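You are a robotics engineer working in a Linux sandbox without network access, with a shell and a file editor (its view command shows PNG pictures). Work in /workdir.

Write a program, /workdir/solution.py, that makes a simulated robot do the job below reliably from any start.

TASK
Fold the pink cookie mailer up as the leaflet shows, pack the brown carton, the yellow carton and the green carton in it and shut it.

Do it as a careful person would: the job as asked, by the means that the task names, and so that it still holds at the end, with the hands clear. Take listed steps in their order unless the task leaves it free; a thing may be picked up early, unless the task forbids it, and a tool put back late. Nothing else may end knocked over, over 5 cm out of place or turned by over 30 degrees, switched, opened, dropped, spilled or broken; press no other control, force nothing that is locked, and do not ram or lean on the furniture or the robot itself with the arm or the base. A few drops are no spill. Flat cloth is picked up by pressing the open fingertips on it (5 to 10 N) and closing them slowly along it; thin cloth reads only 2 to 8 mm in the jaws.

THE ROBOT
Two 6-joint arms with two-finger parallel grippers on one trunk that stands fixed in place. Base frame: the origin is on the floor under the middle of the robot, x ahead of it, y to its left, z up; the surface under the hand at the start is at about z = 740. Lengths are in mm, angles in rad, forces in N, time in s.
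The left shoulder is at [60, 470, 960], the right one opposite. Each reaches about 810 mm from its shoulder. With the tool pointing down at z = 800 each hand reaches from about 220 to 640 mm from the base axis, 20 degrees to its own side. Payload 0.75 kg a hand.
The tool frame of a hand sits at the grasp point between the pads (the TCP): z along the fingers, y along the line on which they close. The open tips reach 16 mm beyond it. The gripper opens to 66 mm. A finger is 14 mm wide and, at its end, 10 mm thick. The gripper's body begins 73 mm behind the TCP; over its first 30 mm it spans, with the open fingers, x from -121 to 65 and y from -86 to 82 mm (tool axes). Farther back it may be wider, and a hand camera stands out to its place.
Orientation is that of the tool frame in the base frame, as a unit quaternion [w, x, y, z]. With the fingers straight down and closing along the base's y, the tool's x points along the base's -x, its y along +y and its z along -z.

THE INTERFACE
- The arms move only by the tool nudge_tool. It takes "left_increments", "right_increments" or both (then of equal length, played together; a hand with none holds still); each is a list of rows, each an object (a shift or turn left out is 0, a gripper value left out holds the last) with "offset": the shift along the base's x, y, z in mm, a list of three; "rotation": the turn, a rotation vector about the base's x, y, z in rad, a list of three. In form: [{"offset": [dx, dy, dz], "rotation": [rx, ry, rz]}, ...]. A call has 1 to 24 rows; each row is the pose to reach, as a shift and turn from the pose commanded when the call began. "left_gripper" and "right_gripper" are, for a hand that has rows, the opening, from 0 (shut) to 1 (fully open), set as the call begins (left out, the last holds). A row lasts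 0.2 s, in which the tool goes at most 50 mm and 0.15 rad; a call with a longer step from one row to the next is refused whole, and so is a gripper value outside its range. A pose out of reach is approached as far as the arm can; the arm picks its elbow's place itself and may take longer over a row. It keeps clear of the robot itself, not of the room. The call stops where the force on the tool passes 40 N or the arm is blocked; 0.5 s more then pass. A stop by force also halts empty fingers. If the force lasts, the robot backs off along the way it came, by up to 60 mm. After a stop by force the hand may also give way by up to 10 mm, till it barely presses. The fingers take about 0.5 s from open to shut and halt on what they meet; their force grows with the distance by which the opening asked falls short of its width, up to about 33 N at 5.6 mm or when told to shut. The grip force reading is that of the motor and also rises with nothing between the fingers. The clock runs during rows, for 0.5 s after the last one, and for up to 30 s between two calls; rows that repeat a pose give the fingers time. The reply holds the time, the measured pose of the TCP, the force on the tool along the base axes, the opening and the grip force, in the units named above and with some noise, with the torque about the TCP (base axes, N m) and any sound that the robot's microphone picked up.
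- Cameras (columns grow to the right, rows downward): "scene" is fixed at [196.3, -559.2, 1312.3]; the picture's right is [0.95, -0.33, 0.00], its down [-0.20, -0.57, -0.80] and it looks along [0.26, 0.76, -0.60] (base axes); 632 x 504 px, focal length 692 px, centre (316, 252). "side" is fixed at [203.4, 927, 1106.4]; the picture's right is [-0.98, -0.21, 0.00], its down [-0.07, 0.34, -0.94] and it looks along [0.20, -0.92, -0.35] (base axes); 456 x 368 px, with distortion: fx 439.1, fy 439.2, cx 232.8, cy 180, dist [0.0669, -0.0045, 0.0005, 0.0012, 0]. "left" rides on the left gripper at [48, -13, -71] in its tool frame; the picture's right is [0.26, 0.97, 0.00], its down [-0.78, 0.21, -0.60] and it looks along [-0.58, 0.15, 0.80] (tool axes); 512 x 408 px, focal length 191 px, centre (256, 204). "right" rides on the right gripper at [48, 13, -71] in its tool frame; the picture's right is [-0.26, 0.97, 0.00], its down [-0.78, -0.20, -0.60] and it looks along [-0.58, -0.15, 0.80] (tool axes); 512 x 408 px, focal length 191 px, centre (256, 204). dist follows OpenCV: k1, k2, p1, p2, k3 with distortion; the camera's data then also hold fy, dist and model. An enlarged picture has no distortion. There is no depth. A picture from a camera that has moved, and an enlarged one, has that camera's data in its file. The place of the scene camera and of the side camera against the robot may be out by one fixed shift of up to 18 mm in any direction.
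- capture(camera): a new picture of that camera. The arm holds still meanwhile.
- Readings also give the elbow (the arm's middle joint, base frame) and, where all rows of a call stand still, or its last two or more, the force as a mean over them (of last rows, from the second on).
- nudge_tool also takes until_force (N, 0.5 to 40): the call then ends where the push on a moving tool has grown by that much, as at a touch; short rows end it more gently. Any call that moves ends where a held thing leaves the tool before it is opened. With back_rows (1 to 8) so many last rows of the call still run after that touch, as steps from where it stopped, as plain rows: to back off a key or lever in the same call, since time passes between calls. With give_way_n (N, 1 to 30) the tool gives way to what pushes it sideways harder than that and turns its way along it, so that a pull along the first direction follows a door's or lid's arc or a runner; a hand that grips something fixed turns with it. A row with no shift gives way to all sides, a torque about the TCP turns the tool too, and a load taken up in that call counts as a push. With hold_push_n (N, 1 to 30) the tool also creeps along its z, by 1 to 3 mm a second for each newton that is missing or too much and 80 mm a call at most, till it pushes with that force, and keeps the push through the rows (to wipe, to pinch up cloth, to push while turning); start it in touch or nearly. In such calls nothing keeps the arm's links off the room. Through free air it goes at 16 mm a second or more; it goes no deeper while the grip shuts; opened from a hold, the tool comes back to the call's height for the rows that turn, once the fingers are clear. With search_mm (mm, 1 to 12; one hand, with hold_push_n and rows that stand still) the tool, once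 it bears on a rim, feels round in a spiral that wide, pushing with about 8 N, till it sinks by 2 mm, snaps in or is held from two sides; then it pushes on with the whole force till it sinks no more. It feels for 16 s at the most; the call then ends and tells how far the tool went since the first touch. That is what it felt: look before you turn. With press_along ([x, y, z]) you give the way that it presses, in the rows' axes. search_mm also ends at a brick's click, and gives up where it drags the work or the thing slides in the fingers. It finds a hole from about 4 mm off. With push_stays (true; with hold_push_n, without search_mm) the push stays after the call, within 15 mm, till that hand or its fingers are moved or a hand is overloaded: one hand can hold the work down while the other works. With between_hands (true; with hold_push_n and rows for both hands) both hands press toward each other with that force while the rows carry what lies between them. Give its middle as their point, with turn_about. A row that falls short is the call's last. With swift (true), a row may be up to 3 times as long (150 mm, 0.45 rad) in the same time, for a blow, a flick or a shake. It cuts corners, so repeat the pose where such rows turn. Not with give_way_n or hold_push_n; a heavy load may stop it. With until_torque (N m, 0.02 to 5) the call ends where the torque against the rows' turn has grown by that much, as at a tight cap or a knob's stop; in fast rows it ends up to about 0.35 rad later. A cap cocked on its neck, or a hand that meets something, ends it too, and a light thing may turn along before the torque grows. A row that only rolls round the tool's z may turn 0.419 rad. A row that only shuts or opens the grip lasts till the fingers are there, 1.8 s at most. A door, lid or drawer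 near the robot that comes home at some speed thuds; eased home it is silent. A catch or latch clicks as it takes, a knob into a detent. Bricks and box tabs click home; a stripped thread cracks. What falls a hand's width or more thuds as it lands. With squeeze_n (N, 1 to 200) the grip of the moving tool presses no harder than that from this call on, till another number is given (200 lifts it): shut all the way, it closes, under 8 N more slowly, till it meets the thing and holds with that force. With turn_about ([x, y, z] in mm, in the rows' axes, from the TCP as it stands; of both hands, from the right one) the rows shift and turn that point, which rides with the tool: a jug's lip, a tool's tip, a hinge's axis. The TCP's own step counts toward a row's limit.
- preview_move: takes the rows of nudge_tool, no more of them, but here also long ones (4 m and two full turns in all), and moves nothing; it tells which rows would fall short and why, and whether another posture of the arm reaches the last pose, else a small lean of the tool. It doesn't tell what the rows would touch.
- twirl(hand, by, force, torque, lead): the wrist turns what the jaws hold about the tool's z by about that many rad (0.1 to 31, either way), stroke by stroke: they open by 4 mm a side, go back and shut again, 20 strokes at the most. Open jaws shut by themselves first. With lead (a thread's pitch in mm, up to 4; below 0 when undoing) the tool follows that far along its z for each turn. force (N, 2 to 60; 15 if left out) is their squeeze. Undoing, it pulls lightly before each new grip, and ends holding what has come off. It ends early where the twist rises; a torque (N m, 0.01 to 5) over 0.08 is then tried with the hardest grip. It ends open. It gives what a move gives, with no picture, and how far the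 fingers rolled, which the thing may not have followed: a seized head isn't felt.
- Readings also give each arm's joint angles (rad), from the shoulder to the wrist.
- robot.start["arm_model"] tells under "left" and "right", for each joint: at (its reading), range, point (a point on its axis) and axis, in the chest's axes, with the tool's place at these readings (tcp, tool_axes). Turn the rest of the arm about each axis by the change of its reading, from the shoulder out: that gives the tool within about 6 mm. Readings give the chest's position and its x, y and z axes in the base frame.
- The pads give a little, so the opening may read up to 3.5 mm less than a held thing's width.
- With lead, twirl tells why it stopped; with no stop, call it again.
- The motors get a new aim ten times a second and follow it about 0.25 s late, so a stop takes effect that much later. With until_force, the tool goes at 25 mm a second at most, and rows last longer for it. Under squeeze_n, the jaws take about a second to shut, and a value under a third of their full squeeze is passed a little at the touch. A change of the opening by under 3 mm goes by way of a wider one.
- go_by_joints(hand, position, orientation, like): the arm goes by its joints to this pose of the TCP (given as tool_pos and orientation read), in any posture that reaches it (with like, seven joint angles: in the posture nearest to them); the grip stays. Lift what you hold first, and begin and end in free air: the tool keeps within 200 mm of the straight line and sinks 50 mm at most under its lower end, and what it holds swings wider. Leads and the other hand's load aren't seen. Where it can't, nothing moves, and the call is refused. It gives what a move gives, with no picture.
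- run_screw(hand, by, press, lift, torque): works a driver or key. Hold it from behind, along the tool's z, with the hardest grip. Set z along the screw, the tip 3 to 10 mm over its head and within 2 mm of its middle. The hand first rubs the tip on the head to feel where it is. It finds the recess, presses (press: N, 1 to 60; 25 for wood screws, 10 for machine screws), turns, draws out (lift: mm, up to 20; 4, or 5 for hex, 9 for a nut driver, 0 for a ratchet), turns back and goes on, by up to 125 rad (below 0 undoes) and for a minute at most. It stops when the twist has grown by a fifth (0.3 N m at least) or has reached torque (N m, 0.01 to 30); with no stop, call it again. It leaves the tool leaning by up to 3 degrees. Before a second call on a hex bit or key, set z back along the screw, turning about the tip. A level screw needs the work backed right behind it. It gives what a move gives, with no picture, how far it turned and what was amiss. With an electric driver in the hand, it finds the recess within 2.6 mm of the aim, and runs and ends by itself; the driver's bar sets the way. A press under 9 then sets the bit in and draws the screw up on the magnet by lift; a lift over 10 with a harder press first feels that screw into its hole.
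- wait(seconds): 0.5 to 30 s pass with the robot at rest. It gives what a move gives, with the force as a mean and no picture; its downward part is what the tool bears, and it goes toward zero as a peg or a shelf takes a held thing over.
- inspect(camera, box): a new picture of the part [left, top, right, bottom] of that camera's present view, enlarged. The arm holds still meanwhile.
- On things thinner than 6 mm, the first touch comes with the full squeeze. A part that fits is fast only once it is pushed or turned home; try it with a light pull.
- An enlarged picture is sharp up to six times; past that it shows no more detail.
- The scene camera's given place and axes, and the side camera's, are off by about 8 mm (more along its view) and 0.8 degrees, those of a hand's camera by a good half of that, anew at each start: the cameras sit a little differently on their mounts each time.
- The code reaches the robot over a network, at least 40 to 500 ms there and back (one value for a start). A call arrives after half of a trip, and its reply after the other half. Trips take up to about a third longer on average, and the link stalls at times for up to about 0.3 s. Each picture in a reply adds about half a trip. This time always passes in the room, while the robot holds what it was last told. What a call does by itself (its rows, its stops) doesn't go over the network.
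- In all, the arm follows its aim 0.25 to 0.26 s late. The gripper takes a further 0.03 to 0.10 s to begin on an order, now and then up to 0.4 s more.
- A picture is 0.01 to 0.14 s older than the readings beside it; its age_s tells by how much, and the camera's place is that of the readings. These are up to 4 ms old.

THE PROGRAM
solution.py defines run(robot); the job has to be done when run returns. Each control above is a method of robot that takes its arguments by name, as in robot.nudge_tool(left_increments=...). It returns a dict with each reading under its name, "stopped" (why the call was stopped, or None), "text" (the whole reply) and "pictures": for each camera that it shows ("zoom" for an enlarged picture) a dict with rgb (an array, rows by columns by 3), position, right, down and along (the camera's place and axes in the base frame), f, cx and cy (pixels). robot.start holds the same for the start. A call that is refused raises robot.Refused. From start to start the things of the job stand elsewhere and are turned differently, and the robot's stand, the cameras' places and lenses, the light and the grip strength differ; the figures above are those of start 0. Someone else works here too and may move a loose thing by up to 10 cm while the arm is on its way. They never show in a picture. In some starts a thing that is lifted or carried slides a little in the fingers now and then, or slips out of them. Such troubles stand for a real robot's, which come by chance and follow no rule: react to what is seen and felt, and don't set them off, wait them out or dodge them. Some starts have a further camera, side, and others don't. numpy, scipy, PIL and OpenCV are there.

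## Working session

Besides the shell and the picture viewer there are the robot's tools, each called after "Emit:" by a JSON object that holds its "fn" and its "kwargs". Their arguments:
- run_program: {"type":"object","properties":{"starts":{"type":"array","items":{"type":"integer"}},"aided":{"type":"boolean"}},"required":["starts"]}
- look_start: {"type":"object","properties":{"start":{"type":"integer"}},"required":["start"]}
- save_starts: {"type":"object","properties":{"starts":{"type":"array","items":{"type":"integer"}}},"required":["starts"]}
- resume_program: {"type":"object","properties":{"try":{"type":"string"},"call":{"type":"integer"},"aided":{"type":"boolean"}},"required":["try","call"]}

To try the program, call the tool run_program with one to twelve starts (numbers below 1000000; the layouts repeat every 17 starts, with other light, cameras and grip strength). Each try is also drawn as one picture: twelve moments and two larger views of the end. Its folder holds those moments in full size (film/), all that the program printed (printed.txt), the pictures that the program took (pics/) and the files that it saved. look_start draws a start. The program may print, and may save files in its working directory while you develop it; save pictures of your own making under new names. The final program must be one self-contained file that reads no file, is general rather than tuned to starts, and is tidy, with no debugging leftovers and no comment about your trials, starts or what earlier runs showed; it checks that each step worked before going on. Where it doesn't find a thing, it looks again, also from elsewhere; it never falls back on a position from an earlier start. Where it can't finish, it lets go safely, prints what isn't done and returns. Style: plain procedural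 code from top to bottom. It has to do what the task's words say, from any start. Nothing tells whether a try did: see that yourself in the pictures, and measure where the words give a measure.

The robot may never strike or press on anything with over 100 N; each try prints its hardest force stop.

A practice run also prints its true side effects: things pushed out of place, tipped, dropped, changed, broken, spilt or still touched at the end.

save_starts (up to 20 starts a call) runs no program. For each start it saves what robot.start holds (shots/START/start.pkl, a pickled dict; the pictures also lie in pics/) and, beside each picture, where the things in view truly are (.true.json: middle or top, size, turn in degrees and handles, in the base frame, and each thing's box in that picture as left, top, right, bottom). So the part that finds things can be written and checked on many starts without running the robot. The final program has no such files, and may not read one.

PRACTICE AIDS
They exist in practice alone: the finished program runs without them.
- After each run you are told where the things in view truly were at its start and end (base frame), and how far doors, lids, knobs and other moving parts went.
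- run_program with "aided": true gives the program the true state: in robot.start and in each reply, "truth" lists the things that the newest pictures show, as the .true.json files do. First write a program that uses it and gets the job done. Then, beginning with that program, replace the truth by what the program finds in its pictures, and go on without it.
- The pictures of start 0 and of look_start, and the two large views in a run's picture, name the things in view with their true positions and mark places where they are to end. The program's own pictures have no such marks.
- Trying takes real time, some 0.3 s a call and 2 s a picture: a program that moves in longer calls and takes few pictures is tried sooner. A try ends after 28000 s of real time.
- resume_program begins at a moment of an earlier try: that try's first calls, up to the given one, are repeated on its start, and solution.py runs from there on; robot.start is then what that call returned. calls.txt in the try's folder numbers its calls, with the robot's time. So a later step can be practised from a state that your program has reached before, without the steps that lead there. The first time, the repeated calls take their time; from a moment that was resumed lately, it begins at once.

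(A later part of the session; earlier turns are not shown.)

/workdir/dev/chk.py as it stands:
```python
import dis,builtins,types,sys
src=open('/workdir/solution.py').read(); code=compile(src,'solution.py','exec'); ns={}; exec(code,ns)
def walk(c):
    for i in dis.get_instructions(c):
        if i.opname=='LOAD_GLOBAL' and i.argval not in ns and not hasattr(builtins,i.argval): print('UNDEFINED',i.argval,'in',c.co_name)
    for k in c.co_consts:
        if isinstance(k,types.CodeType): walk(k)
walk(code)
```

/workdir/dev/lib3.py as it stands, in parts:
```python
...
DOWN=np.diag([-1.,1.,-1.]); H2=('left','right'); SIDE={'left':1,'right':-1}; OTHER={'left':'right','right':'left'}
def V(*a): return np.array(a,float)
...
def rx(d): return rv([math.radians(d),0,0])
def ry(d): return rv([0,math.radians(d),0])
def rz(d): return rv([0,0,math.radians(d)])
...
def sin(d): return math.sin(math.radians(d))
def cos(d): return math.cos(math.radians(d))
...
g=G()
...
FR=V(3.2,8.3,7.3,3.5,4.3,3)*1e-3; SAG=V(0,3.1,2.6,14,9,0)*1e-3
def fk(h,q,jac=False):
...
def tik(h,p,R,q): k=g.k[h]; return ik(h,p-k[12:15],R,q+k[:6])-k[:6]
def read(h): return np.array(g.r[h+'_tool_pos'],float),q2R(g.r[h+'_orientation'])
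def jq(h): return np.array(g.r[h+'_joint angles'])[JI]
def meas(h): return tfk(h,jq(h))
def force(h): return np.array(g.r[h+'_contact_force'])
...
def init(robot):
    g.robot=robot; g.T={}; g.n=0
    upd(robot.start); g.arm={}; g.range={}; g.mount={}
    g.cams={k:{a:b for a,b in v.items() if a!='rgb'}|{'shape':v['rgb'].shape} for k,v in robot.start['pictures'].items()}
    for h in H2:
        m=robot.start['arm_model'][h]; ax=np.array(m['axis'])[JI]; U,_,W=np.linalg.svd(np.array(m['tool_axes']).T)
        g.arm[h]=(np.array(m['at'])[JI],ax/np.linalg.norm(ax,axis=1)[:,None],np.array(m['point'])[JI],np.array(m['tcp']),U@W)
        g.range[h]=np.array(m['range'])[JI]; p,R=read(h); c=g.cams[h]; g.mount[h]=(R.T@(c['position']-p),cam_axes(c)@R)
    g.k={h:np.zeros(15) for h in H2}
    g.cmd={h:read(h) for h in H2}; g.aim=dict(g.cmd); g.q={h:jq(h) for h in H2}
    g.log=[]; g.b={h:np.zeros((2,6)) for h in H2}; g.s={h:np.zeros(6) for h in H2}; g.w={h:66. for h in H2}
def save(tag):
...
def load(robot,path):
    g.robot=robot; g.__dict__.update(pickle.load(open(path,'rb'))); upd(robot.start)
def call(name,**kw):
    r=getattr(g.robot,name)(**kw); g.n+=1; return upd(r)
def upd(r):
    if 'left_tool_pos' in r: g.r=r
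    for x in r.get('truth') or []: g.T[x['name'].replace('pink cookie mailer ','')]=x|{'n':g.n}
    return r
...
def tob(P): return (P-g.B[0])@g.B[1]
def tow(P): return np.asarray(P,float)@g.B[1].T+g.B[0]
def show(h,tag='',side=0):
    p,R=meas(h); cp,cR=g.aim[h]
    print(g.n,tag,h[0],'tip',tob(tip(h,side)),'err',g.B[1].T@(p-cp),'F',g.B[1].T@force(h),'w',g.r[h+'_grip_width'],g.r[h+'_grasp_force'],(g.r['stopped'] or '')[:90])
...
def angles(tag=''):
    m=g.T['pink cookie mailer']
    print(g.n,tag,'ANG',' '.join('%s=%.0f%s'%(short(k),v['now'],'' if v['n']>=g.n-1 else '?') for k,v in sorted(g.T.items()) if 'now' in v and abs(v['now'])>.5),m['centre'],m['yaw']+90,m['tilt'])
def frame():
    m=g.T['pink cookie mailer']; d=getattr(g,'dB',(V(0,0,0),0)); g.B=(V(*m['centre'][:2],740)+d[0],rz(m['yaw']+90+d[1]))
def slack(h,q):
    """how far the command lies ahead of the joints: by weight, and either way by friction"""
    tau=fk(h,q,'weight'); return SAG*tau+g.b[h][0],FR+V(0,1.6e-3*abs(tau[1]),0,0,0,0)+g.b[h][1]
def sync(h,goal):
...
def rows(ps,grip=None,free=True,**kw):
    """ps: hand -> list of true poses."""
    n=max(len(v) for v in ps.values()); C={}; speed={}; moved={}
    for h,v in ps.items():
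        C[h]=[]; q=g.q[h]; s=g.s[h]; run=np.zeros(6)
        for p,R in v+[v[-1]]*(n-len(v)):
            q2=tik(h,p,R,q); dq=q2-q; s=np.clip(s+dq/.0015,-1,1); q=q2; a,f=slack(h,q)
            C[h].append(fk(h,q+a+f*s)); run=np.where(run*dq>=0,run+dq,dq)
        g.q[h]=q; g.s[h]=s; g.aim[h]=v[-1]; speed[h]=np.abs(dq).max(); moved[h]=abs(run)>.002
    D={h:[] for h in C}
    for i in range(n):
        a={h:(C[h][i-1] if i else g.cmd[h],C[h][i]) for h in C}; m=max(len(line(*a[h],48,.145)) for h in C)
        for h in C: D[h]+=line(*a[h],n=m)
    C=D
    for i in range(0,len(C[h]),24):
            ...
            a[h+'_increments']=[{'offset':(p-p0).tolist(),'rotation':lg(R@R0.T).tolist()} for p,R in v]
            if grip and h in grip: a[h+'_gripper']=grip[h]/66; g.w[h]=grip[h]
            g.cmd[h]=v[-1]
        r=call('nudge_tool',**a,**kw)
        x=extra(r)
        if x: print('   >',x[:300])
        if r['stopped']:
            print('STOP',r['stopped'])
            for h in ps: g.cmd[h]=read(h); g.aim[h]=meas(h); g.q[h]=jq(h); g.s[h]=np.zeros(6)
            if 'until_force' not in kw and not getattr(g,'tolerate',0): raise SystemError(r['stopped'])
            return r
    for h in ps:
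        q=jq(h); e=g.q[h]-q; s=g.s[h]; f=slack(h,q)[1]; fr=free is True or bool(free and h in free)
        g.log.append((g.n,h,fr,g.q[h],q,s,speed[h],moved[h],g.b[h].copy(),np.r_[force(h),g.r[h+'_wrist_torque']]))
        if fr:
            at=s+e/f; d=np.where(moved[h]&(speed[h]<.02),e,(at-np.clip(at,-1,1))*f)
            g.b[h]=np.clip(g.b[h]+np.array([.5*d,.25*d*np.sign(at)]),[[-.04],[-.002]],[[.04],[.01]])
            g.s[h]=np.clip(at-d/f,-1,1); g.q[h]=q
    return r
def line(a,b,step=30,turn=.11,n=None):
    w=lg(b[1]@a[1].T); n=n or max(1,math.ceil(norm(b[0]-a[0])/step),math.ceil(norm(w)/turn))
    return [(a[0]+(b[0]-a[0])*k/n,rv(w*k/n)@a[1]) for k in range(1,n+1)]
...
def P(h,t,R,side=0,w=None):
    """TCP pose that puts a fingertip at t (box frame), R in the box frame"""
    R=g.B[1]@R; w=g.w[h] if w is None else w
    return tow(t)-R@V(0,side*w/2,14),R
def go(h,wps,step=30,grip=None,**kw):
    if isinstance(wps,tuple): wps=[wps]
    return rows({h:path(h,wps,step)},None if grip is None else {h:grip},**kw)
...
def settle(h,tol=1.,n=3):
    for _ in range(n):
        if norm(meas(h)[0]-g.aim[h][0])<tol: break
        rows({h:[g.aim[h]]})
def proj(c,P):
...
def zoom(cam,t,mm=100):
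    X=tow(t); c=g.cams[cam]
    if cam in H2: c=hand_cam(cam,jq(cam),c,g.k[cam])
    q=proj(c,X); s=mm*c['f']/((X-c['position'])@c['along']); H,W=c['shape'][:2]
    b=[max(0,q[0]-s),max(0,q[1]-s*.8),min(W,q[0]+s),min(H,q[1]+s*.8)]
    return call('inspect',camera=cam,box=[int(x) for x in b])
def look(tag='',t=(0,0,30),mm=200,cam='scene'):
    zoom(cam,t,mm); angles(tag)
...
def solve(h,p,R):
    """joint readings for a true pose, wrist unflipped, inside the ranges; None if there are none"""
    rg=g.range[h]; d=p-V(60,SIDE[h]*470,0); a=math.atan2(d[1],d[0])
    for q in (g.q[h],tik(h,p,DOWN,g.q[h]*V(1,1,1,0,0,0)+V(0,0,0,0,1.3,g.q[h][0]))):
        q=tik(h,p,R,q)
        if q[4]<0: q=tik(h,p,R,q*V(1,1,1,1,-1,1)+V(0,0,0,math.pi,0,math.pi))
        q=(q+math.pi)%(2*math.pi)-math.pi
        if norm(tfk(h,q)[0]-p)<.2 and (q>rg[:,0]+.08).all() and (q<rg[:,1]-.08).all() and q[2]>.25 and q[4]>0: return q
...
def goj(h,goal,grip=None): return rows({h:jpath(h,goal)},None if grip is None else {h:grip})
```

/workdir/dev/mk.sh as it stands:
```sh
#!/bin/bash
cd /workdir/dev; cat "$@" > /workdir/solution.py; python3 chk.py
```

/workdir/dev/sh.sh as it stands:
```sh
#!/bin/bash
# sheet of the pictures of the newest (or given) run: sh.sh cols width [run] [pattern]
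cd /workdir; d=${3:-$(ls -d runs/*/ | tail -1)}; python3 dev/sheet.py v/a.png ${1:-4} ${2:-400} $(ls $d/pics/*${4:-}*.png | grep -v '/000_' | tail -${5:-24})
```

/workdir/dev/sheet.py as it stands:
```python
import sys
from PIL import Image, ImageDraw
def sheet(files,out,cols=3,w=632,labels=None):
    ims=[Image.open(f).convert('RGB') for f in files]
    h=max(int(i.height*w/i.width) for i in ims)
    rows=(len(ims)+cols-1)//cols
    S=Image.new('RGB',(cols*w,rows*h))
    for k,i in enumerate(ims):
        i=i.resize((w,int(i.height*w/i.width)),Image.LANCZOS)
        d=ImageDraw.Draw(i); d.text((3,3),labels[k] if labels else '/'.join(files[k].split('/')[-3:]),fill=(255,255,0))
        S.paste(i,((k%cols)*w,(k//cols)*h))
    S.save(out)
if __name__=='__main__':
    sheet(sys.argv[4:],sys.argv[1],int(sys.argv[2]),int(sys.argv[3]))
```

Emit:
{"fn": "run_program", "kwargs": {"starts": [12], "aided": true}}

```text
start 12: the program ran to its end; ended at 181 s after 68 calls; force stops 0; side effects: none; picture: runs/031_start12/film.png
truly, at the start (base frame, mm): pink cookie mailer middle [359.0, 110.0, 741.0], turned -81.0 degrees; brown carton middle [499.0, -126.0, 754.0], turned -180.0 degrees; pink cookie mailer inside top [363.0, 111.0, 743.0], turned -81.0 degrees; yellow carton middle [381.0, -163.0, 754.0], turned 39.0 degrees; green carton middle [273.0, -218.0, 754.0], turned 24.0 degrees; orange star disc middle [368.0, -436.0, 760.0], turned -90.0 degrees; blue clover disc middle [448.0, -436.0, 760.0], turned -90.0 degrees; pink cookie mailer right inner wall middle [386.0, -74.0, 741.0], turned to -0.0 degrees (shut 90.0, open 0.0); wooden disc rest middle [368.0, -436.0, 749.0], turned -90.0 degrees; yellow flower disc middle [288.0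, -436.0, 760.0], turned -90.0 degrees; pink cookie mailer right wall top middle [382.0, -43.0, 741.0], turned to -0.0 degrees (shut 90.0, open 0.0); pink cookie mailer front wall middle [279.0, 99.0, 741.0], turned to 0.0 degrees (shut 90.0, open 0.0); red press knob middle [543.0, -436.0, 754.0], turned -90.0 degrees; pink cookie mailer left front ear middle [264.0, 210.0, 741.0], turned to -0.0 degrees (shut 90.0, open 0.0); pink cookie mailer right outer wall middle [377.0, -11.0, 741.0], turned to -0.0 degrees (shut 90.0, open 0.0); pink cookie mailer right front ear middle [297.0, -12.0, 741.0], turned to -0.0 degrees (shut 90.0, open 0.0)
truly, at the end (base frame, mm): pink cookie mailer middle [359.0, 110.0, 741.0], turned -81.0 degrees; brown carton middle [499.0, -126.0, 754.0], turned -180.0 degrees; pink cookie mailer inside top [363.0, 111.0, 743.0], turned -81.0 degrees; yellow carton middle [381.0, -163.0, 754.0], turned 39.0 degrees; green carton middle [273.0, -218.0, 754.0], turned 24.0 degrees; orange star disc middle [368.0, -436.0, 760.0], turned -90.0 degrees; yellow flower disc middle [288.0, -436.0, 760.0], turned -90.0 degrees; wooden disc rest middle [368.0, -436.0, 749.0], turned -90.0 degrees; blue clover disc middle [448.0, -436.0, 760.0], turned -90.0 degrees; pink cookie mailer left inner wall middle [331.0, 295.0, 741.0], turned to -0.0 degrees (shut 90.0, open 0.0); pink cookie mailer left wall top middle [336.0, 264.0, 741.0], turned to -0.0 degrees (shut 90.0, open 0.0); clear press barrel middle [498.0, -516.0, 787.0], turned -90.0 degrees; pink cookie mailer left outer wall middle [340.0, 232.0, 741.0], turned to -0.0 degrees (shut 90.0, open 0.0); press foot ring middle [328.0, -561.0, 752.0], turned -90.0 degrees; pink cookie mailer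 left back ear middle [420.0, 233.0, 741.0], turned to 0.0 degrees (shut 90.0, open 0.0); pink cookie mailer left front ear middle [264.0, 210.0, 741.0], turned to -0.0 degrees (shut 90.0, open 0.0)
truly, parts that move: pink cookie mailer right inner wall turns from 90 (shut) to 0 (open) degrees: -0 at the start, -0 to -0 on the way, -0 at the end; pink cookie mailer right wall top turns from 90 (shut) to 0 (open) degrees: -0 at the start, -0 to -0 on the way, -0 at the end; pink cookie mailer front wall turns from 90 (shut) to 0 (open) degrees: 0 at the start, 0 to 0 on the way, 0 at the end; pink cookie mailer left front ear turns from 90 (shut) to 0 (open) degrees: -0 at the start, -0 to -0 on the way, -0 at the end; pink cookie mailer right outer wall turns from 90 (shut) to 0 (open) degrees: -0 at the start, -0 to -0 on the way, -0 at the end; pink cookie mailer right front ear turns from 90 (shut) to 0 (open) degrees: -0 at the start, -0 to -0 on the way, -0 at the end; pink cookie mailer left inner wall turns from 90 (shut) to 0 (open) degrees: -0 at the start, -0 to -0 on the way, -0 at the end; pink cookie mailer left wall top turns from 90 (shut) to 0 (open) degrees: -0 at the start, -0 to -0 on the way, -0 at the end
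left [ 2.6 -1.7 -1.2] [-1.  -1.   1.   0.7 -1.  -1. ]
right [ 3.9  2.2 -0.9] [-1.  -1.   1.   0.7 -1.  -1. ]
bundle 0.5440077253933842 [ 7.4 -5.3  1.7 -1.3]
   [ -16.4    2.8   -7.8   71.9  -36.4 -144.1] [ 0.7 -5.9  0.9] [-4.4  8.6 -3.1] [-0.  -0.3  0.4]
   [-27.2 -13.5   7.3  23.8  17.5 110.6] [-3.9  1.7  2.4] [-7.8 26.5  1.8] [ 0.   0.3 -3.6]
SAVED cal call 44 t 127.9
left [ 5.1 -1.8  2.6] [-3.3 -4.8  2.7  2.3 -1.5 -1.1] [3.9 2.7 2.3 7.8 3.1 7.5]
left [-0.2  3.3  1.2] [-0.1 -0.4 -0.4  6.8 -2.1 -5.4] [2.3 0.5 0.8 5.6 2.8 5.3]
left [ 3.  -0.2 -0.2] [ 1.4 -2.1  1.2  3.   1.9 -1.1] [ 1.5 -0.3 -0.   3.8  4.8  7.5]
left [1.4 0.1 0.4] [ 2.8 -3.   3.7  3.5 -0.5 -0.4] [ 0.8 -0.7 -1.3  4.   5.9  7.2]
left [-3.   0.3 -1.4] [ 2.3 -3.   0.2 -0.7 -0.9  3.4] [ 0.6 -0.7  0.5  6.1  5.7  9.1]
left [ 2.5 -1.1  1. ] [ 2.4 -3.   1.8 -3.6  2.2  6.1] [ 0.5 -0.8  1.3  4.6  4.2  7.8]
left [ 0.1 -0.7 -0.2] [ 0.1 -2.6  0.7 -3.5  7.   4.1] [ 1.7 -0.6  1.9  4.7  6.6  8.8]
left [-2.9  1.4 -0.5] [ 1.5 -2.4 -0.5 -2.5  0.3  1.6] [ 1.  -0.7  1.3  4.2  9.9  7.5]
left [-0.9  0.4  0.2] [ 2.3 -3.1  1.8  0.2 -6.6  0.2] [ 0.5 -1.   0.2  2.9  6.4  6.9]
left [ 1.9 -0.6  1.1] [ 1.8 -1.3  0.6 -2.5 -0.2  5.1] [ 0.8 -0.1  0.8  1.5  9.6  4.4]
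right [3.9 2.7 1.5] [-0.6 -4.   4.6  0.3  3.6 -0.4] [1.2 3.6 6.7 9.2 3.9 4.8]
right [-1.2 -0.3  2.3] [-2.4 -4.   5.6  6.4 -1.3 -5.9] [0.4 3.6 6.2 6.1 6.3 7.5]
right [ 1.3 -0.3  1.8] [-0.5 -3.1  6.8  3.8 -2.9 -4.1] [1.3 3.1 5.7 7.4 5.6 8.4]
right [-0.9 -0.4 -3.5] [ 0.8 -4.3  0.7 -6.   5.   6.2] [ 0.6  2.5  2.6 10.   9.5 10. ]
right [-1.8 -1.7  1.2] [ 0.  -2.2  0.4 -6.  -1.4  7.6] [ 1.   1.5  2.8 10.   6.3  9.3]
right [ 0.9 -2.4 -0.8] [ 0.5 -2.2  0.5  1.4 -3.4  7.2] [ 0.8  1.5  2.7 10.   5.3  9.5]
right [1.5 0.4 0.2] [-0.6 -1.2 -0.8  6.5  2.4 -1.9] [ 0.3  0.9  2.1  7.5  8.2 10. ]
right [1.  2.8 1.2] [-0.2 -2.2  1.7 -0.2  4.9  4.4] [ 0.1  0.5  0.8 10.   7.   6.8]
right [-3.5  0.4 -0.6] [-0.7 -3.5  2.6 -5.8 -2.2  5.4] [ 0.3  1.1  1.3  7.2 10.   6.3]
right [-0.3 -3.  -1.6] [-0.4 -2.9  0.  -5.8 -3.1  9.1] [0.2 1.4 2.6 7.2 9.5 4.5]
```

```bash
cd /workdir/dev; cat > an12.py <<'E'
import sys
exec(open('lib3.py').read())
g.arm,log=pickle.load(open(sys.argv[1],'rb')); last={}
for n,h,fr,qd,q,s,sp,mv,b,w in log:
    if n>int(sys.argv[2]) and h=='left':
        g.b={h:b}; a,f=slack(h,q); tau=fk(h,q,'weight')
        print(n,'dq',np.round((qd-last.get(h,qd))*1000).astype(int),'s',s,'lead',np.round((qd+a+f*s-q-SAG*tau)*1000).astype(int),'e',np.round((qd-q)*1000).astype(int),'%.3f'%sp)
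    last[h]=q
E
python3 an12.py ../runs/031_start12/log.pkl 30
```

```text
44 dq [ 14  -5  10 -63  30 146] s [ 1.  1.  1. -1.  1.  1.] lead [-3  9  8  0  3 -2] e [ -7  -7  -6  10  -7 -12] 0.000
45 dq [ 152  453  252  593 -856 -205] s [ 1.  1.  1.  1. -1. -1.] lead [ 2 12 10  9 -9 -5] e [ 0 -1  1 -9  3 13] 0.107
46 dq [ 10  56 -21  24 -29 -15] s [ 1.  1. -1.  1. -1. -1.] lead [ 4 14 -5 12 -8 -9] e [ 2  1 10 -6  4  9] 0.014
47 dq [  -6 -132   90  -56   51   59] s [-1. -1.  1. -1.  1.  1.] lead [ -4 -13   6   0   5   1] e [ 6  9 -6  9 -1 -9] 0.014
48 dq [-20  79 -60  26  -6 -52] s [-1.  1. -1.  1. -1. -1.] lead [-3 12 -5  8 -1 -5] e [ 3 -3  3 -7  8  9] 0.012
49 dq [-21  59 -16  36 -20 -64] s [-1.  1. -1.  1. -1. -1.] lead [  0  11  -1  11 -12 -10] e [ 3 -2  5  1 -5  1] 0.014
50 dq [ 67 -38 -49 -86  49 162] s [ 1. -1. -1. -1.  1.  1.] lead [  6 -18  -9 -12   9  18] e [-1  0 -7 -8 -1  8] 0.017
51 dq [-28 -56 115  53 -48 -89] s [-1. -1.  1.  1. -1. -1.] lead [ -1 -17  11   3  -5  -3] e [ 0  0  3 -6  6  5] 0.013
52 dq [ 28  71 -30  31 -33 -11] s [ 1.  1. -1.  1. -1. -1.] lead [ 2 12 -9  5  3 -9] e [-5  1 -2  0 10 -4] 0.012
53 dq [-14 -75  22 -52  55  47] s [-1. -1.  1. -1.  1.  1.] lead [ -2 -17   8 -10   5  11] e [  3   0  -2   2 -13  -5] 0.013
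54 dq [ -2  11 -74 -50  40  51] s [-1.  1. -1. -1.  1.  1.] lead [-1 11 -5 -5  1  9] e [  2  -1   4   5 -14  -3] 0.012
55 dq [-41  37  -4  33 -24 -74] s [-1.  1. -1.  1. -1. -1.] lead [-3 15 -8  1 -5  0] e [-1  4 -2 -5 13 10] 0.014
56 dq [-120 -464 -224 -566  824  213] s [-1. -1. -1. -1.  1.  1.] lead [ -4 -17  -4  -6   6   1] e [ -2  -3   3   1  -7 -11] 0.118
```

```bash
cd /workdir/dev; cat > an12.py <<'E'
import sys
exec(open('lib3.py').read())
g.arm,log=pickle.load(open(sys.argv[1],'rb'))
for H in H2:
  L=[];S=[];Js=[]
  for n,h,fr,qd,q,s,sp,mv,b,w in log:
    if n>int(sys.argv[2]) and h==H and sp<.02:
        g.b={h:b}; a,f=slack(h,q); g.b={h:b*0}; a0,f0=slack(h,q)
        e=qd+a+f*s-q-a0-f0*s; J=fk(h,q,True)[2]; print(n,s,np.round(e*1000),J[:3]@e,J[3:]@e*1000)
E
python3 an12.py ../runs/031_start12/log.pkl 44
```

```text
46 [ 1.  1. -1.  1. -1. -1.] [ 1. -2.  3.  9. -4. -6.] [-0.4 -0.8  0.4] [-4.2 -2.1  0.9]
47 [-1. -1.  1. -1.  1.  1.] [-1.  1. -1.  3.  0. -2.] [ 0.4 -0.3 -0. ] [-1.8  0.6  1.1]
48 [-1.  1. -1.  1. -1. -1.] [ 1. -3.  2.  5.  3. -2.] [-1.1 -0.5  0.8] [-3.1  2.5  0.4]
49 [-1.  1. -1.  1. -1. -1.] [ 3. -4.  6.  8. -8. -7.] [-0.8 -0.7  0.4] [-3.  -5.6 -1.2]
50 [ 1. -1. -1. -1.  1.  1.] [ 3. -2. -2. -9.  5. 15.] [-0.3 -0.3  1. ] [3.5 2.  3.1]
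51 [-1. -1.  1.  1. -1. -1.] [ 2. -2.  4. -0. -0. -0.] [-1.5  0.2 -0.1] [ 1.1  0.9 -2.5]
52 [ 1.  1. -1.  1. -1. -1.] [-2. -3. -2.  1.  8. -6.] [-0.  -0.3  1.4] [-2.8  1.6 -5. ]
53 [-1. -1.  1. -1.  1.  1.] [ 1. -2.  0. -6.  0.  8.] [-0.1  0.3  0.3] [ 2.8 -0.4  1.4]
54 [-1.  1. -1. -1.  1.  1.] [ 2. -5.  3. -1. -4.  6.] [-0.2 -0.3  0.9] [-0.6 -3.6  3.9]
55 [-1.  1. -1.  1. -1. -1.] [ 1. -1. -1. -2. -0.  3.] [ 0.3 -0.1  0.3] [ 0.6 -1.2  0.6]
58 [-1.  1. -1.  1. -1. -1.] [-1. -2.  1.  1.  0. -4.] [ 0.1 -0.2  0.7] [ 1.1 -0.6  2.1]
59 [ 1.  -0.9 -1.  -1.   1.   1. ] [-3. -3. -0.  3. -2. -7.] [1.6 0.  1.6] [ 5.5 -3.7  1. ]
60 [ 1. -1. -1. -1.  1.  1.] [ 2. -6.  2. -5.  2.  5.] [-0.5 -0.1  2.4] [-1.1 -2.9 -0.3]
61 [-1.  1.  1.  1. -1. -1.] [ 1. -2.  0. -8.  7.  8.] [-0.7 -1.2  0.6] [-7.5  1.7  0. ]
62 [-1.  -0.9 -1.  -0.4  1.  -1. ] [-1. -2. -3.  0.  2. -1.] [1.1 0.3 1.9] [ 2.6 -2.2  0.1]
63 [-1.  1. -1. -1.  1. -1.] [-0. -1. -2. -1.  1. -2.] [0.6 0.3 1. ] [ 1.  -3.   3.1]
64 [ 1. -1.  1. -1. -1.  1.] [-1. -2.  1.  2.  3. -2.] [-0.2 -0.4  0.6] [-0.2  2.1  0.7]
65 [-1.  1. -1.  1. -1. -1.] [-0. -2.  2.  1. -1.  1.] [-0.1 -0.2  0.6] [ 0.9 -0.1 -1.3]
66 [-1. -1.  1.  1.  1. -1.] [-1. -5.  4. -1. -2. -0.] [ 0.5 -0.9  1.4] [ 1.1 -3.3 -0.8]
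67 [-1.   1.  -1.  -0.7  1.  -1. ] [-0. -1. -4.  2.  6.  6.] [0.2 0.5 1.7] [ 1.2  4.1 -5.8]
```

```bash
cd /workdir/dev; python3 - <<'E'
s=open('lib3.py').read()
s=s.replace("return SAG*tau+g.b[h][0],FR+V(0,1.6e-3*abs(tau[1]),0,0,0,0)+g.b[h][1]","return SAG*tau,FR+V(0,1.6e-3*abs(tau[1]),0,0,0,0)")
s=s.replace("g.b={h:np.zeros((2,6)) for h in H2}","g.off={h:V(0,0,1) for h in H2}")
s=s.replace("q2=tik(h,p,R,q); dq=q2-q","q2=tik(h,p+g.off[h],R,q); dq=q2-q")
a=s.index("    for h in ps:\n        q=jq(h); e="); b=s.index("def line(")
s=s[:a]+'''    for h in ps:
        fr=free is True or bool(free and h in free)
        g.log.append((g.n,h,fr,g.q[h],jq(h),g.s[h],speed[h],moved[h],g.off[h].copy(),np.r_[force(h),g.r[h+'_wrist_torque']]))
        if fr and speed[h]<.02 and moved[h][:3].any(): g.off[h]=np.clip(g.off[h]+.5*np.clip(g.aim[h][0]-meas(h)[0],-4,4),-12,12)
    return r
'''+s[b:]
s=s.replace("""        rows({h:[g.aim[h]]})""","""        g.off[h]=g.off[h]+.7*(g.aim[h][0]-meas(h)[0]); rows({h:[g.aim[h]]},free=False)""")
s=s.replace("g.__dict__.update(pickle.load(open(path,'rb'))); upd(robot.start)","g.off={h:V(0,0,1) for h in H2}; g.__dict__.update(pickle.load(open(path,'rb'))); g.log=[]; upd(robot.start)")
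open('lib3.py','w').write(s)
E
cat > e.py <<'E'
def hold(h,t,R,press=5):
    goj(h,P(h,t+V(0,0,40),R,w=0),grip=0); go(h,P(h,t+V(0,0,10),R),step=6); go(h,P(h,t+V(0,0,-press),R),step=3,free=False); show(h,'hold')
def main(robot):
    load(robot,'/workdir/runs/031_start12/state_cal.pkl')
    hold('right',V(0,-20,5),rx(40)@rz(90)@DOWN,4)
    h='left'
    # closed fingers, narrow faces toward -v; camera side (+x) toward the card
    R=lambda a:rx(-a)@rz(90)@DOWN
    print(R(0))
    def C(v,z,a):
        Rw=g.B[1]@R(a); return tow(V(27,v,z))-Rw@V(7,0,14),Rw
    goj(h,C(225,40,-3),grip=0); go(h,C(225,8,-3),step=6); go(h,C(222,3,-3),step=3); show(h,'pre')
    go(h,C(220,.5,-3),step=1.5,free=False); show(h,'down')
    for v in (214,210,206): go(h,C(v,.5,-3),step=2,free=False); show(h,'push')
    look('pushed',(0,150,10),120)
    for a in (5,10,20,30,45):
        go(h,[C(93.2+112*cos(b),.5+120*sin(b),-3+b*.5) for b in np.linspace(a-5 if a<15 else a-10 if a<40 else 30,a,4)[1:]],step=4,free=False); show(h,'lift%d'%a); look('',(0,150,30),120)
    show('right')
E
./mk.sh lib3.py model.py vis1.py cal2.py e.py; python3 -c "
exec(open('lib3.py').read())
print(rz(90)@DOWN, rz(-90)@DOWN)"
```

```text
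[[-0. -1.  0.]
 [-1.  0.  0.]
 [ 0.  0. -1.]] [[-0.  1.  0.]
 [ 1.  0.  0.]
 [ 0.  0. -1.]]
```

```bash
cd /workdir/dev; sed -i 's/R=lambda a:rx(-a)@rz(90)@DOWN/R=lambda a:rx(-a)@rz(-90)@DOWN/; s/Rw@V(7,0,14)/Rw@V(-7,0,14)/; /print(R(0))/d' e.py; ./mk.sh lib3.py model.py vis1.py cal2.py e.py
```

```text
(no output)
```

Emit:
{"fn": "resume_program", "kwargs": {"try": "031_start12", "call": 44, "aided": true}}

```text
start 12: the program ran to its end; ended at 159 s after 21 calls; force stops 0; side effects: order box is still touched; picture: runs/032_start12/film.png
truly, at the start (base frame, mm): pink cookie mailer middle [359.0, 110.0, 741.0], turned -81.0 degrees; brown carton middle [499.0, -126.0, 754.0], turned -180.0 degrees; pink cookie mailer inside top [363.0, 111.0, 743.0], turned -81.0 degrees; yellow carton middle [381.0, -163.0, 754.0], turned 39.0 degrees; green carton middle [273.0, -218.0, 754.0], turned 24.0 degrees; orange star disc middle [368.0, -436.0, 760.0], turned -90.0 degrees; blue clover disc middle [448.0, -436.0, 760.0], turned -90.0 degrees; pink cookie mailer right inner wall middle [386.0, -74.0, 741.0], turned to -0.0 degrees (shut 90.0, open 0.0); wooden disc rest middle [368.0, -436.0, 749.0], turned -90.0 degrees; yellow flower disc middle [288.0, -436.0, 760.0], turned -90.0 degrees; pink cookie mailer right wall top middle [382.0, -43.0, 741.0], turned to -0.0 degrees (shut 90.0, open 0.0); pink cookie mailer front wall middle [279.0, 99.0, 741.0], turned to 0.0 degrees (shut 90.0, open 0.0); red press knob middle [543.0, -436.0, 754.0], turned -90.0 degrees; pink cookie mailer left front ear middle [264.0, 210.0, 741.0], turned to -0.0 degrees (shut 90.0, open 0.0); pink cookie mailer right outer wall middle [377.0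, -11.0, 741.0], turned to -0.0 degrees (shut 90.0, open 0.0); pink cookie mailer right front ear middle [297.0, -12.0, 741.0], turned to -0.0 degrees (shut 90.0, open 0.0)
truly, at the end (base frame, mm): pink cookie mailer middle [361.0, 109.0, 741.0], turned -81.0 degrees; brown carton middle [499.0, -126.0, 754.0], turned -180.0 degrees; pink cookie mailer inside top [365.0, 110.0, 743.0], turned -81.0 degrees; yellow carton middle [381.0, -163.0, 754.0], turned 39.0 degrees; green carton middle [273.0, -218.0, 754.0], turned 24.0 degrees; pink cookie mailer back wall middle [441.0, 121.0, 741.0], turned to 0.0 degrees (shut 90.0, open 0.0); pink cookie mailer front wall middle [282.0, 97.0, 742.0], turned to 0.1 degrees (shut 90.0, open 0.0); pink cookie mailer left inner wall middle [333.0, 293.0, 744.0], turned to 1.2 degrees (shut 90.0, open 0.0); pink cookie mailer right outer wall middle [380.0, -12.0, 742.0], turned to 0.0 degrees (shut 90.0, open 0.0); pink cookie mailer left wall top middle [338.0, 262.0, 742.0], turned to 1.1 degrees (shut 90.0, open 0.0); pink cookie mailer right back ear middle [457.0, 10.0, 742.0], turned to 0.0 degrees (shut 90.0, open 0.0); pink cookie mailer left outer wall middle [343.0, 230.0, 742.0], turned to 0.8 degrees (shut 90.0, open 0.0); pink cookie mailer right front ear middle [300.0, -14.0, 742.0], turned to 0.0 degrees (shut 90.0, open 0.0); pink cookie mailer right wall top middle [385.0, -44.0, 742.0], turned to -0.0 degrees (shut 90.0, open 0.0); pink cookie mailer left back ear middle [423.0, 232.0, 742.0], turned to 0.0 degrees (shut 90.0, open 0.0); pink cookie mailer left front ear middle [266.0, 208.0, 742.0], turned to 0.0 degrees (shut 90.0, open 0.0)
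truly, parts that move: pink cookie mailer right inner wall turns from 90 (shut) to 0 (open) degrees: -0 at the start, -0 to -0 on the way, -0 at the end; pink cookie mailer right wall top turns from 90 (shut) to 0 (open) degrees: -0 at the start, -0 to -0 on the way, -0 at the end; pink cookie mailer front wall turns from 90 (shut) to 0 (open) degrees: 0 at the start, 0 to 0.1 on the way, 0.1 at the end; pink cookie mailer left front ear turns from 90 (shut) to 0 (open) degrees: -0 at the start, -0 to -0 on the way, 0 at the end; pink cookie mailer right outer wall turns from 90 (shut) to 0 (open) degrees: -0 at the start, -0 to -0 on the way, 0 at the end; pink cookie mailer right front ear turns from 90 (shut) to 0 (open) degrees: -0 at the start, -0 to -0 on the way, 0 at the end; pink cookie mailer left inner wall turns from 90 (shut) to 0 (open) degrees: -0 at the start, -0 to 1.6 on the way, 1.2 at the end; pink cookie mailer left wall top turns from 90 (shut) to 0 (open) degrees: -0 at the start, -0 to 1.8 on the way, 1.1 at the end
47 hold r tip [  0.9 -17.5   6.8] err [0.9 2.4 5.8] F [-3.5 -4.7  6.6] w 0.1 26.0 
50 pre l tip [ 27.8 229.9   4. ] err [0.8 0.8 0.6] F [-2.7  2.1  1.8] w 0.1 25.8 
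51 down l tip [ 26.6 227.8   0.6] err [-0.4  0.8 -0.2] F [-2.2  2.2  2.3] w 0.1 25.9 
52 push l tip [ 28.  224.6   0.9] err [1.  3.5 0. ] F [-4.4  6.9  6.7] w 0.1 25.6 
53 push l tip [ 28.  222.6   0.9] err [1.  5.5 0. ] F [-5.1 11.6  6.5] w 0.1 26.2 
54 push l tip [ 28.8 221.    1. ] err [1.9 7.8 0.1] F [-0.1 13.6  3.2] w 0.1 25.4 
55 pushed ANG  [361.0, 111.0, 741.0] 8.0 0
56 lift5 l tip [ 27.7 218.8   9.1] err [ 0.8  6.8 -1.9] F [ 4.4  3.7 -2.6] w 0.1 25.7 
57  ANG liw=2 low=2 lwt=2 [361.0, 109.0, 741.0] 9.0 0
58 lift10 l tip [ 26.9 210.2  21. ] err [-0.1 -0.3 -0.1] F [ 2.7 -2.1 -1.9] w 0.1 26.2 
59  ANG liw=1 low=1 lwt=1 [361.0, 109.0, 741.0] 9.0 0
60 lift20 l tip [ 27.6 204.8  40.3] err [ 0.6 -0.6 -0.4] F [ 3.2 -2.3 -2.4] w 0.1 25.8 
61  ANG liw=1 low=1 lwt=1 [361.0, 109.0, 741.0] 9.0 0
62 lift30 l tip [ 26.4 196.8  59.3] err [-0.6 -0.3  0.3] F [ 2.7 -2.3 -1.2] w 0.1 25.9 
63  ANG liw=1 low=1 lwt=1 [361.0, 109.0, 741.0] 9.0 0
64 lift45 l tip [ 26.8 179.3  83.2] err [-0.2  0.3  0.2] F [ 2.6 -2.5 -2.6] w 0.1 25.8 
65  ANG liw=1 low=1 lwt=1 [361.0, 109.0, 741.0] 9.0 0
65  r tip [  3.6 -16.8   7.7] err [3.6 3.1 6.6] F [-1.7 -3.1  5.5] w 0.1 26.4
```

```bash
cd /workdir; ls runs/032_start12/pics; dev/sh.sh 3 520 runs/032_start12 zoom 6
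```

```text
073_zoom.json
073_zoom.png
075_zoom.json
075_zoom.png
078_zoom.json
078_zoom.png
080_zoom.json
080_zoom.png
082_zoom.json
082_zoom.png
085_zoom.json
085_zoom.png
```

View /workdir/v/a.png

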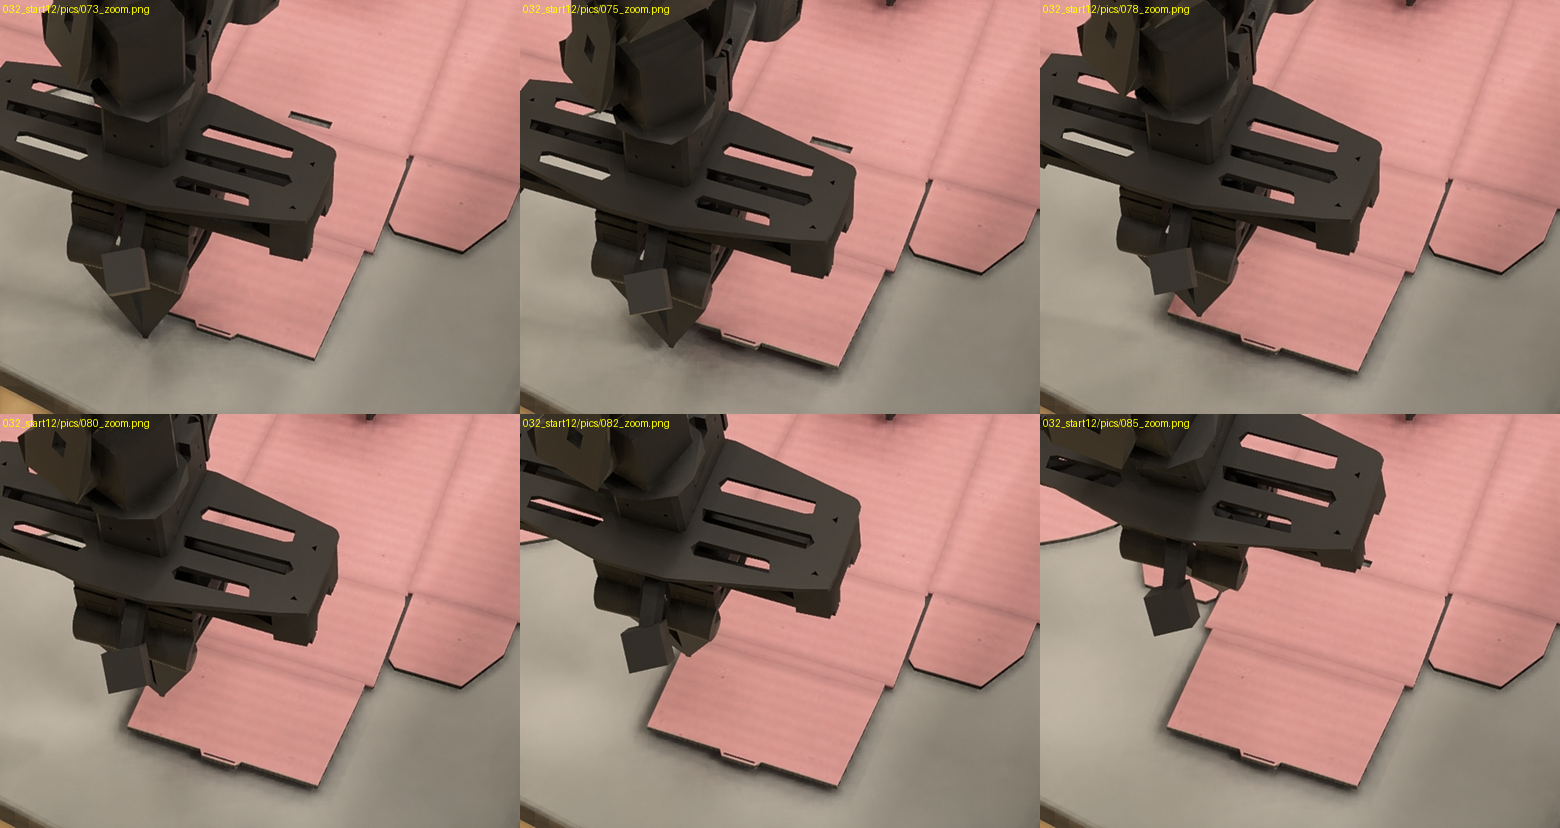

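```bash
cd /workdir/dev; cat > e.py <<'E'
def hold(h,t,R,press=5):
    goj(h,P(h,t+V(0,0,40),R,w=0),grip=0); go(h,P(h,t+V(0,0,10),R),step=6); go(h,P(h,t+V(0,0,-press),R),step=3,free=False); show(h,'hold')
def side(k='left'):
    a=[g.T[k+' '+n]['now'] for n in ('outer wall','wall top','inner wall')]; c=np.cumsum(a)
    print('    angles',a,'edge z %.1f'%(58.2*sin(c[0])+6.9*sin(c[1])+55*sin(c[2])),'v %.1f'%(93.2+58.2*cos(c[0])+6.9*cos(c[1])+55*cos(c[2])),tob(V(*g.T['pink cookie mailer']['centre'])+g.dB[0])[:2])
def main(robot):
    load(robot,'/workdir/runs/031_start12/state_cal.pkl')
    hold('right',V(0,-20,5),rx(40)@rz(90)@DOWN,8)
    h='left'
    for name,roll,corner,a,w in [('pad',0,V(0,33,14),4,66),('back',0,V(0,-9.7,14),0,0),('-x',-90,V(-7,0,14),4,0),('+x',90,V(7,0,14),0,0)]:
        zoom('scene',(0,150,10),150); frame(); print(name)
        def C(v,z,da=0):
            Rw=g.B[1]@rx(-a-da)@rz(roll)@DOWN; return tow(V(27,v,z))-Rw@corner,Rw
        if solve(h,*C(225,40)) is None: print('no reach'); continue
        goj(h,C(225,40),grip=w); go(h,C(225,8),step=6); go(h,C(222,3),step=3)
        go(h,[C(220,.5),C(205,.5)],step=2,free=False); show(h,'push')
        for z in (10,20,40):
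            go(h,C(205-z*.3,z),step=2,free=False); show(h,'lift'); zoom('scene',(0,150,10),150); side()
        go(h,C(260,60)); go(h,C(215,90),grip=0); zoom('scene',(0,150,10),150); side()
        R=rz(roll)@DOWN; go(h,P(h,V(0,195,30),R)); go(h,P(h,V(0,195,0),R),step=5,free=False); go(h,P(h,V(0,195,60),R),step=10)
    show('right')
E
./mk.sh lib3.py model.py vis1.py cal2.py e.py
```

```text
(no output)
```

Emit:
{"fn": "resume_program", "kwargs": {"try": "031_start12", "call": 44, "aided": true}}

```text
start 12: the program ran to its end; ended at 246 s after 72 calls; force stops 0; side effects: order box is still touched; picture: runs/033_start12/film.png
truly, at the start (base frame, mm): pink cookie mailer middle [359.0, 110.0, 741.0], turned -81.0 degrees; brown carton middle [499.0, -126.0, 754.0], turned -180.0 degrees; pink cookie mailer inside top [363.0, 111.0, 743.0], turned -81.0 degrees; yellow carton middle [381.0, -163.0, 754.0], turned 39.0 degrees; green carton middle [273.0, -218.0, 754.0], turned 24.0 degrees; orange star disc middle [368.0, -436.0, 760.0], turned -90.0 degrees; blue clover disc middle [448.0, -436.0, 760.0], turned -90.0 degrees; pink cookie mailer right inner wall middle [386.0, -74.0, 741.0], turned to -0.0 degrees (shut 90.0, open 0.0); wooden disc rest middle [368.0, -436.0, 749.0], turned -90.0 degrees; yellow flower disc middle [288.0, -436.0, 760.0], turned -90.0 degrees; pink cookie mailer right wall top middle [382.0, -43.0, 741.0], turned to -0.0 degrees (shut 90.0, open 0.0); pink cookie mailer front wall middle [279.0, 99.0, 741.0], turned to 0.0 degrees (shut 90.0, open 0.0); red press knob middle [543.0, -436.0, 754.0], turned -90.0 degrees; pink cookie mailer left front ear middle [264.0, 210.0, 741.0], turned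 to -0.0 degrees (shut 90.0, open 0.0); pink cookie mailer right outer wall middle [377.0, -11.0, 741.0], turned to -0.0 degrees (shut 90.0, open 0.0); pink cookie mailer right front ear middle [297.0, -12.0, 741.0], turned to -0.0 degrees (shut 90.0, open 0.0)
truly, at the end (base frame, mm): pink cookie mailer middle [364.0, 111.0, 741.0], turned -82.0 degrees; brown carton middle [499.0, -126.0, 754.0], turned -180.0 degrees; pink cookie mailer inside top [368.0, 111.0, 743.0], turned -82.0 degrees; yellow carton middle [381.0, -163.0, 754.0], turned 39.0 degrees; green carton middle [273.0, -218.0, 754.0], turned 24.0 degrees; pink cookie mailer left inner wall middle [339.0, 295.0, 747.0], turned to 7.4 degrees (shut 90.0, open 0.0); pink cookie mailer left wall top middle [344.0, 264.0, 742.0], turned to 2.5 degrees (shut 90.0, open 0.0); pink cookie mailer back wall middle [444.0, 121.0, 741.0], turned to 0.0 degrees (shut 90.0, open 0.0); pink cookie mailer front wall middle [284.0, 100.0, 742.0], turned to 0.1 degrees (shut 90.0, open 0.0); pink cookie mailer right outer wall middle [380.0, -11.0, 742.0], turned to 0.1 degrees (shut 90.0, open 0.0); pink cookie mailer left outer wall middle [348.0, 232.0, 741.0], turned to 0.0 degrees (shut 90.0, open 0.0); pink cookie mailer right back ear middle [457.0, 10.0, 742.0], turned to 0.0 degrees (shut 90.0, open 0.0); pink cookie mailer right front ear middle [300.0, -11.0, 742.0], turned to 0.0 degrees (shut 90.0, open 0.0); pink cookie mailer right wall top middle [384.0, -43.0, 742.0], turned to -0.0 degrees (shut 90.0, open 0.0); pink cookie mailer left front ear middle [271.0, 212.0, 742.0], turned to -0.0 degrees (shut 90.0, open 0.0); pink cookie mailer left back ear middle [427.0, 233.0, 742.0], turned to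 0.0 degrees (shut 90.0, open 0.0)
truly, parts that move: pink cookie mailer right inner wall turns from 90 (shut) to 0 (open) degrees: -0 at the start, -0 to -0 on the way, -0 at the end; pink cookie mailer right wall top turns from 90 (shut) to 0 (open) degrees: -0 at the start, -0 to -0 on the way, -0 at the end; pink cookie mailer front wall turns from 90 (shut) to 0 (open) degrees: 0 at the start, 0 to 0.1 on the way, 0.1 at the end; pink cookie mailer left front ear turns from 90 (shut) to 0 (open) degrees: -0 at the start, -0 to -0 on the way, -0 at the end; pink cookie mailer right outer wall turns from 90 (shut) to 0 (open) degrees: -0 at the start, -0 to 0.1 on the way, 0.1 at the end; pink cookie mailer right front ear turns from 90 (shut) to 0 (open) degrees: -0 at the start, -0 to -0 on the way, 0 at the end; pink cookie mailer left inner wall turns from 90 (shut) to 0 (open) degrees: -0 at the start, -0 to 26.1 on the way, 7.4 at the end; pink cookie mailer left wall top turns from 90 (shut) to 0 (open) degrees: -0 at the start, -1.8 to 16.6 on the way, 2.5 at the end
47 hold r tip [  2.5 -16.    8.1] err [ 2.4  3.8 10.9] F [-4.7 -6.6  9.9] w 0.1 26.0 
pad
52 push l tip [ 28.5 181.3   3. ] err [1.6 9.  0.2] F [-4.8 14.1  8.1] w 65.7 0.1 
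53 lift l tip [ 28.8 178.4   9. ] err [ 2.   9.1 -3.3] F [ 0.4 10.6 -2.1] w 65.7 0.1 
    angles [2.3, 0.9, 0.6] edge z 6.4 v 213.1 [ 1.8 -2.2]
55 lift l tip [ 29.4 175.   20. ] err [ 2.5  8.6 -2.3] F [ 0.  10.3 -1.9] w 65.7 0.1 
    angles [-0.0, 8.7, 9.1] edge z 17.9 v 210.6 [ 1.6 -3.2]
57 lift l tip [ 28.2 160.6  42.2] err [ 1.1  0.5 -0.1] F [-0.5  0.8 -3.5] w 65.7 0.0 
    angles [0.1, -1.3, 2.6] edge z 1.3 v 213.3 [ 1.6 -3.2]
    angles [0.1, -1.3, 2.6] edge z 1.3 v 213.3 [ 1.8 -2.2]
back
69 push l tip [ 26.3 222.1   0.8] err [-0.6  7.2  0.3] F [-5.1 11.9  8.6] w 0.0 25.3 
70 lift l tip [ 26.3 220.4   8.4] err [-0.5  8.5 -1.6] F [-1.1  9.  -2.9] w 0.0 25.7 
    angles [0.0, 2.2, 6.5] edge z 8.6 v 212.7 [0. 0.]
72 lift l tip [ 27.5 217.6  18.4] err [ 0.6  8.7 -1.6] F [-0.8  9.3 -1.7] w 0.0 25.7 
    angles [-0.0, 7.4, 12.7] edge z 19.8 v 209.9 [ 1.  -0.1]
74 lift l tip [ 27.8 207.8  40.4] err [0.8 4.9 0.4] F [-0.2  4.8 -2. ] w 0.0 25.7 
    angles [2.1, 15.9, 23.7] edge z 40.9 v 199.0 [ 1.  -0.1]
    angles [0.0, 2.0, 7.5] edge z 9.3 v 212.5 [ 1.  -0.1]
-x
86 push l tip [ 29.  220.4   0.9] err [2.1 8.3 0.9] F [-5.4 13.4 13.4] w 0.0 25.5 
87 lift l tip [ 28.5 218.6   7.2] err [ 1.6  9.4 -2.3] F [ 0.9 11.  -1.8] w 0.0 26.0 
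    angles [-0.0, 3.0, 10.1] edge z 12.8 v 211.9 [0. 0.]
89 lift l tip [ 29.1 215.   18.8] err [ 2.2  8.8 -0.7] F [-0.2 11.7 -0.3] w 0.0 25.0 
    angles [-0.0, 7.8, 17.0] edge z 24.0 v 208.2 [0. 0.]
91 lift l tip [ 29.  202.5  41. ] err [2.  2.5 1.5] F [-0.   3.1 -3.1] w 0.0 25.9 
    angles [4.0, 16.6, 26.1] edge z 46.5 v 195.4 [0. 0.]
    angles [0.0, 3.5, 9.7] edge z 13.0 v 211.8 [0. 0.]
+x
104 push l tip [ 27.1 219.8   0.2] err [ 0.2  7.6 -0.3] F [-5.8 13.8  9.1] w 0.0 25.8 
105 lift l tip [ 27.4 217.6   8. ] err [ 0.5  8.4 -2. ] F [-0.8 12.5 -1. ] w 0.0 25.3 
    angles [-0.0, 4.3, 12.4] edge z 16.3 v 211.0 [0. 0.]
107 lift l tip [ 28.2 213.5  19.3] err [ 1.2  7.3 -0.7] F [-1.6  9.3 -0.7] w 0.0 26.0 
    angles [-0.0, 9.6, 19.3] edge z 27.7 v 206.4 [ 1.  -0.1]
109 lift l tip [ 28.7 202.2  40.3] err [1.7 2.1 0.3] F [ 0.2  2.8 -2.3] w 0.0 26.3 
    angles [4.8, 16.6, 25.7] edge z 47.7 v 195.1 [ 1.  -0.1]
    angles [0.0, 4.1, 10.3] edge z 14.2 v 211.6 [ 1.  -0.1]
116  r tip [  2.4 -15.9   8.2] err [ 5.8  4.4 11. ] F [-0.1 -2.3  8. ] w 0.1 25.8
```

```bash
cd /workdir/dev; cat > ex.py <<'E'
def hold(h,t,R,press=5):
    goj(h,P(h,t+V(0,0,40),R,w=0),grip=0); go(h,P(h,t+V(0,0,10),R),step=6); go(h,P(h,t+V(0,0,-press),R),step=3,free=False); show(h,'hold')
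def C(t,R,corner=V(0,0,14)):
    R=g.B[1]@R; return tow(t)-R@corner,R
def see(tag='',t=(0,0,30),mm=260):
    zoom('scene',t,mm); angles(tag)
E
cat > e.py <<'E'
def main(robot):
    load(robot,'/workdir/runs/031_start12/state_cal.pkl')
    hold('right',V(25,30,5),rx(40)@rz(90)@DOWN,12); see(); frame()
    h='left'; d=V(.938,.346,0); e=V(192,109,0); R=rz(-160)@DOWN; c=V(-7,0,14); H=V(51.4,0,0)
    goj(h,C(e+d*12+V(0,0,40),R,c),grip=0); go(h,C(e+d*12+V(0,0,8),R,c),step=6); go(h,C(e+d*9+V(0,0,3),R,c),step=3)
    go(h,[C(e+d*7+V(0,0,.5),R,c),C(e-d*7+V(0,0,.5),R,c)],step=2,free=False); show(h,'push')
    a0=0
    for a in (8,16,30,45,60,75):
        go(h,[C(H+ry(-b)@(e-d*(7+b*.1)-H)+V(0,0,.5),ry(b*.3)@R,c) for b in np.linspace(a0,a,5)[1:]],step=3,free=False); a0=a; show(h,'lift%d'%a); see('',(100,0,50))
    show('right'); p,R=g.aim[h]; go(h,(p+g.B[1]@V(30,60,40),R)); see('',(100,0,50)); call('wait',seconds=10); see('',(100,0,50))
E
./mk.sh lib3.py model.py vis1.py cal2.py ex.py e.py
```

```text
(no output)
```

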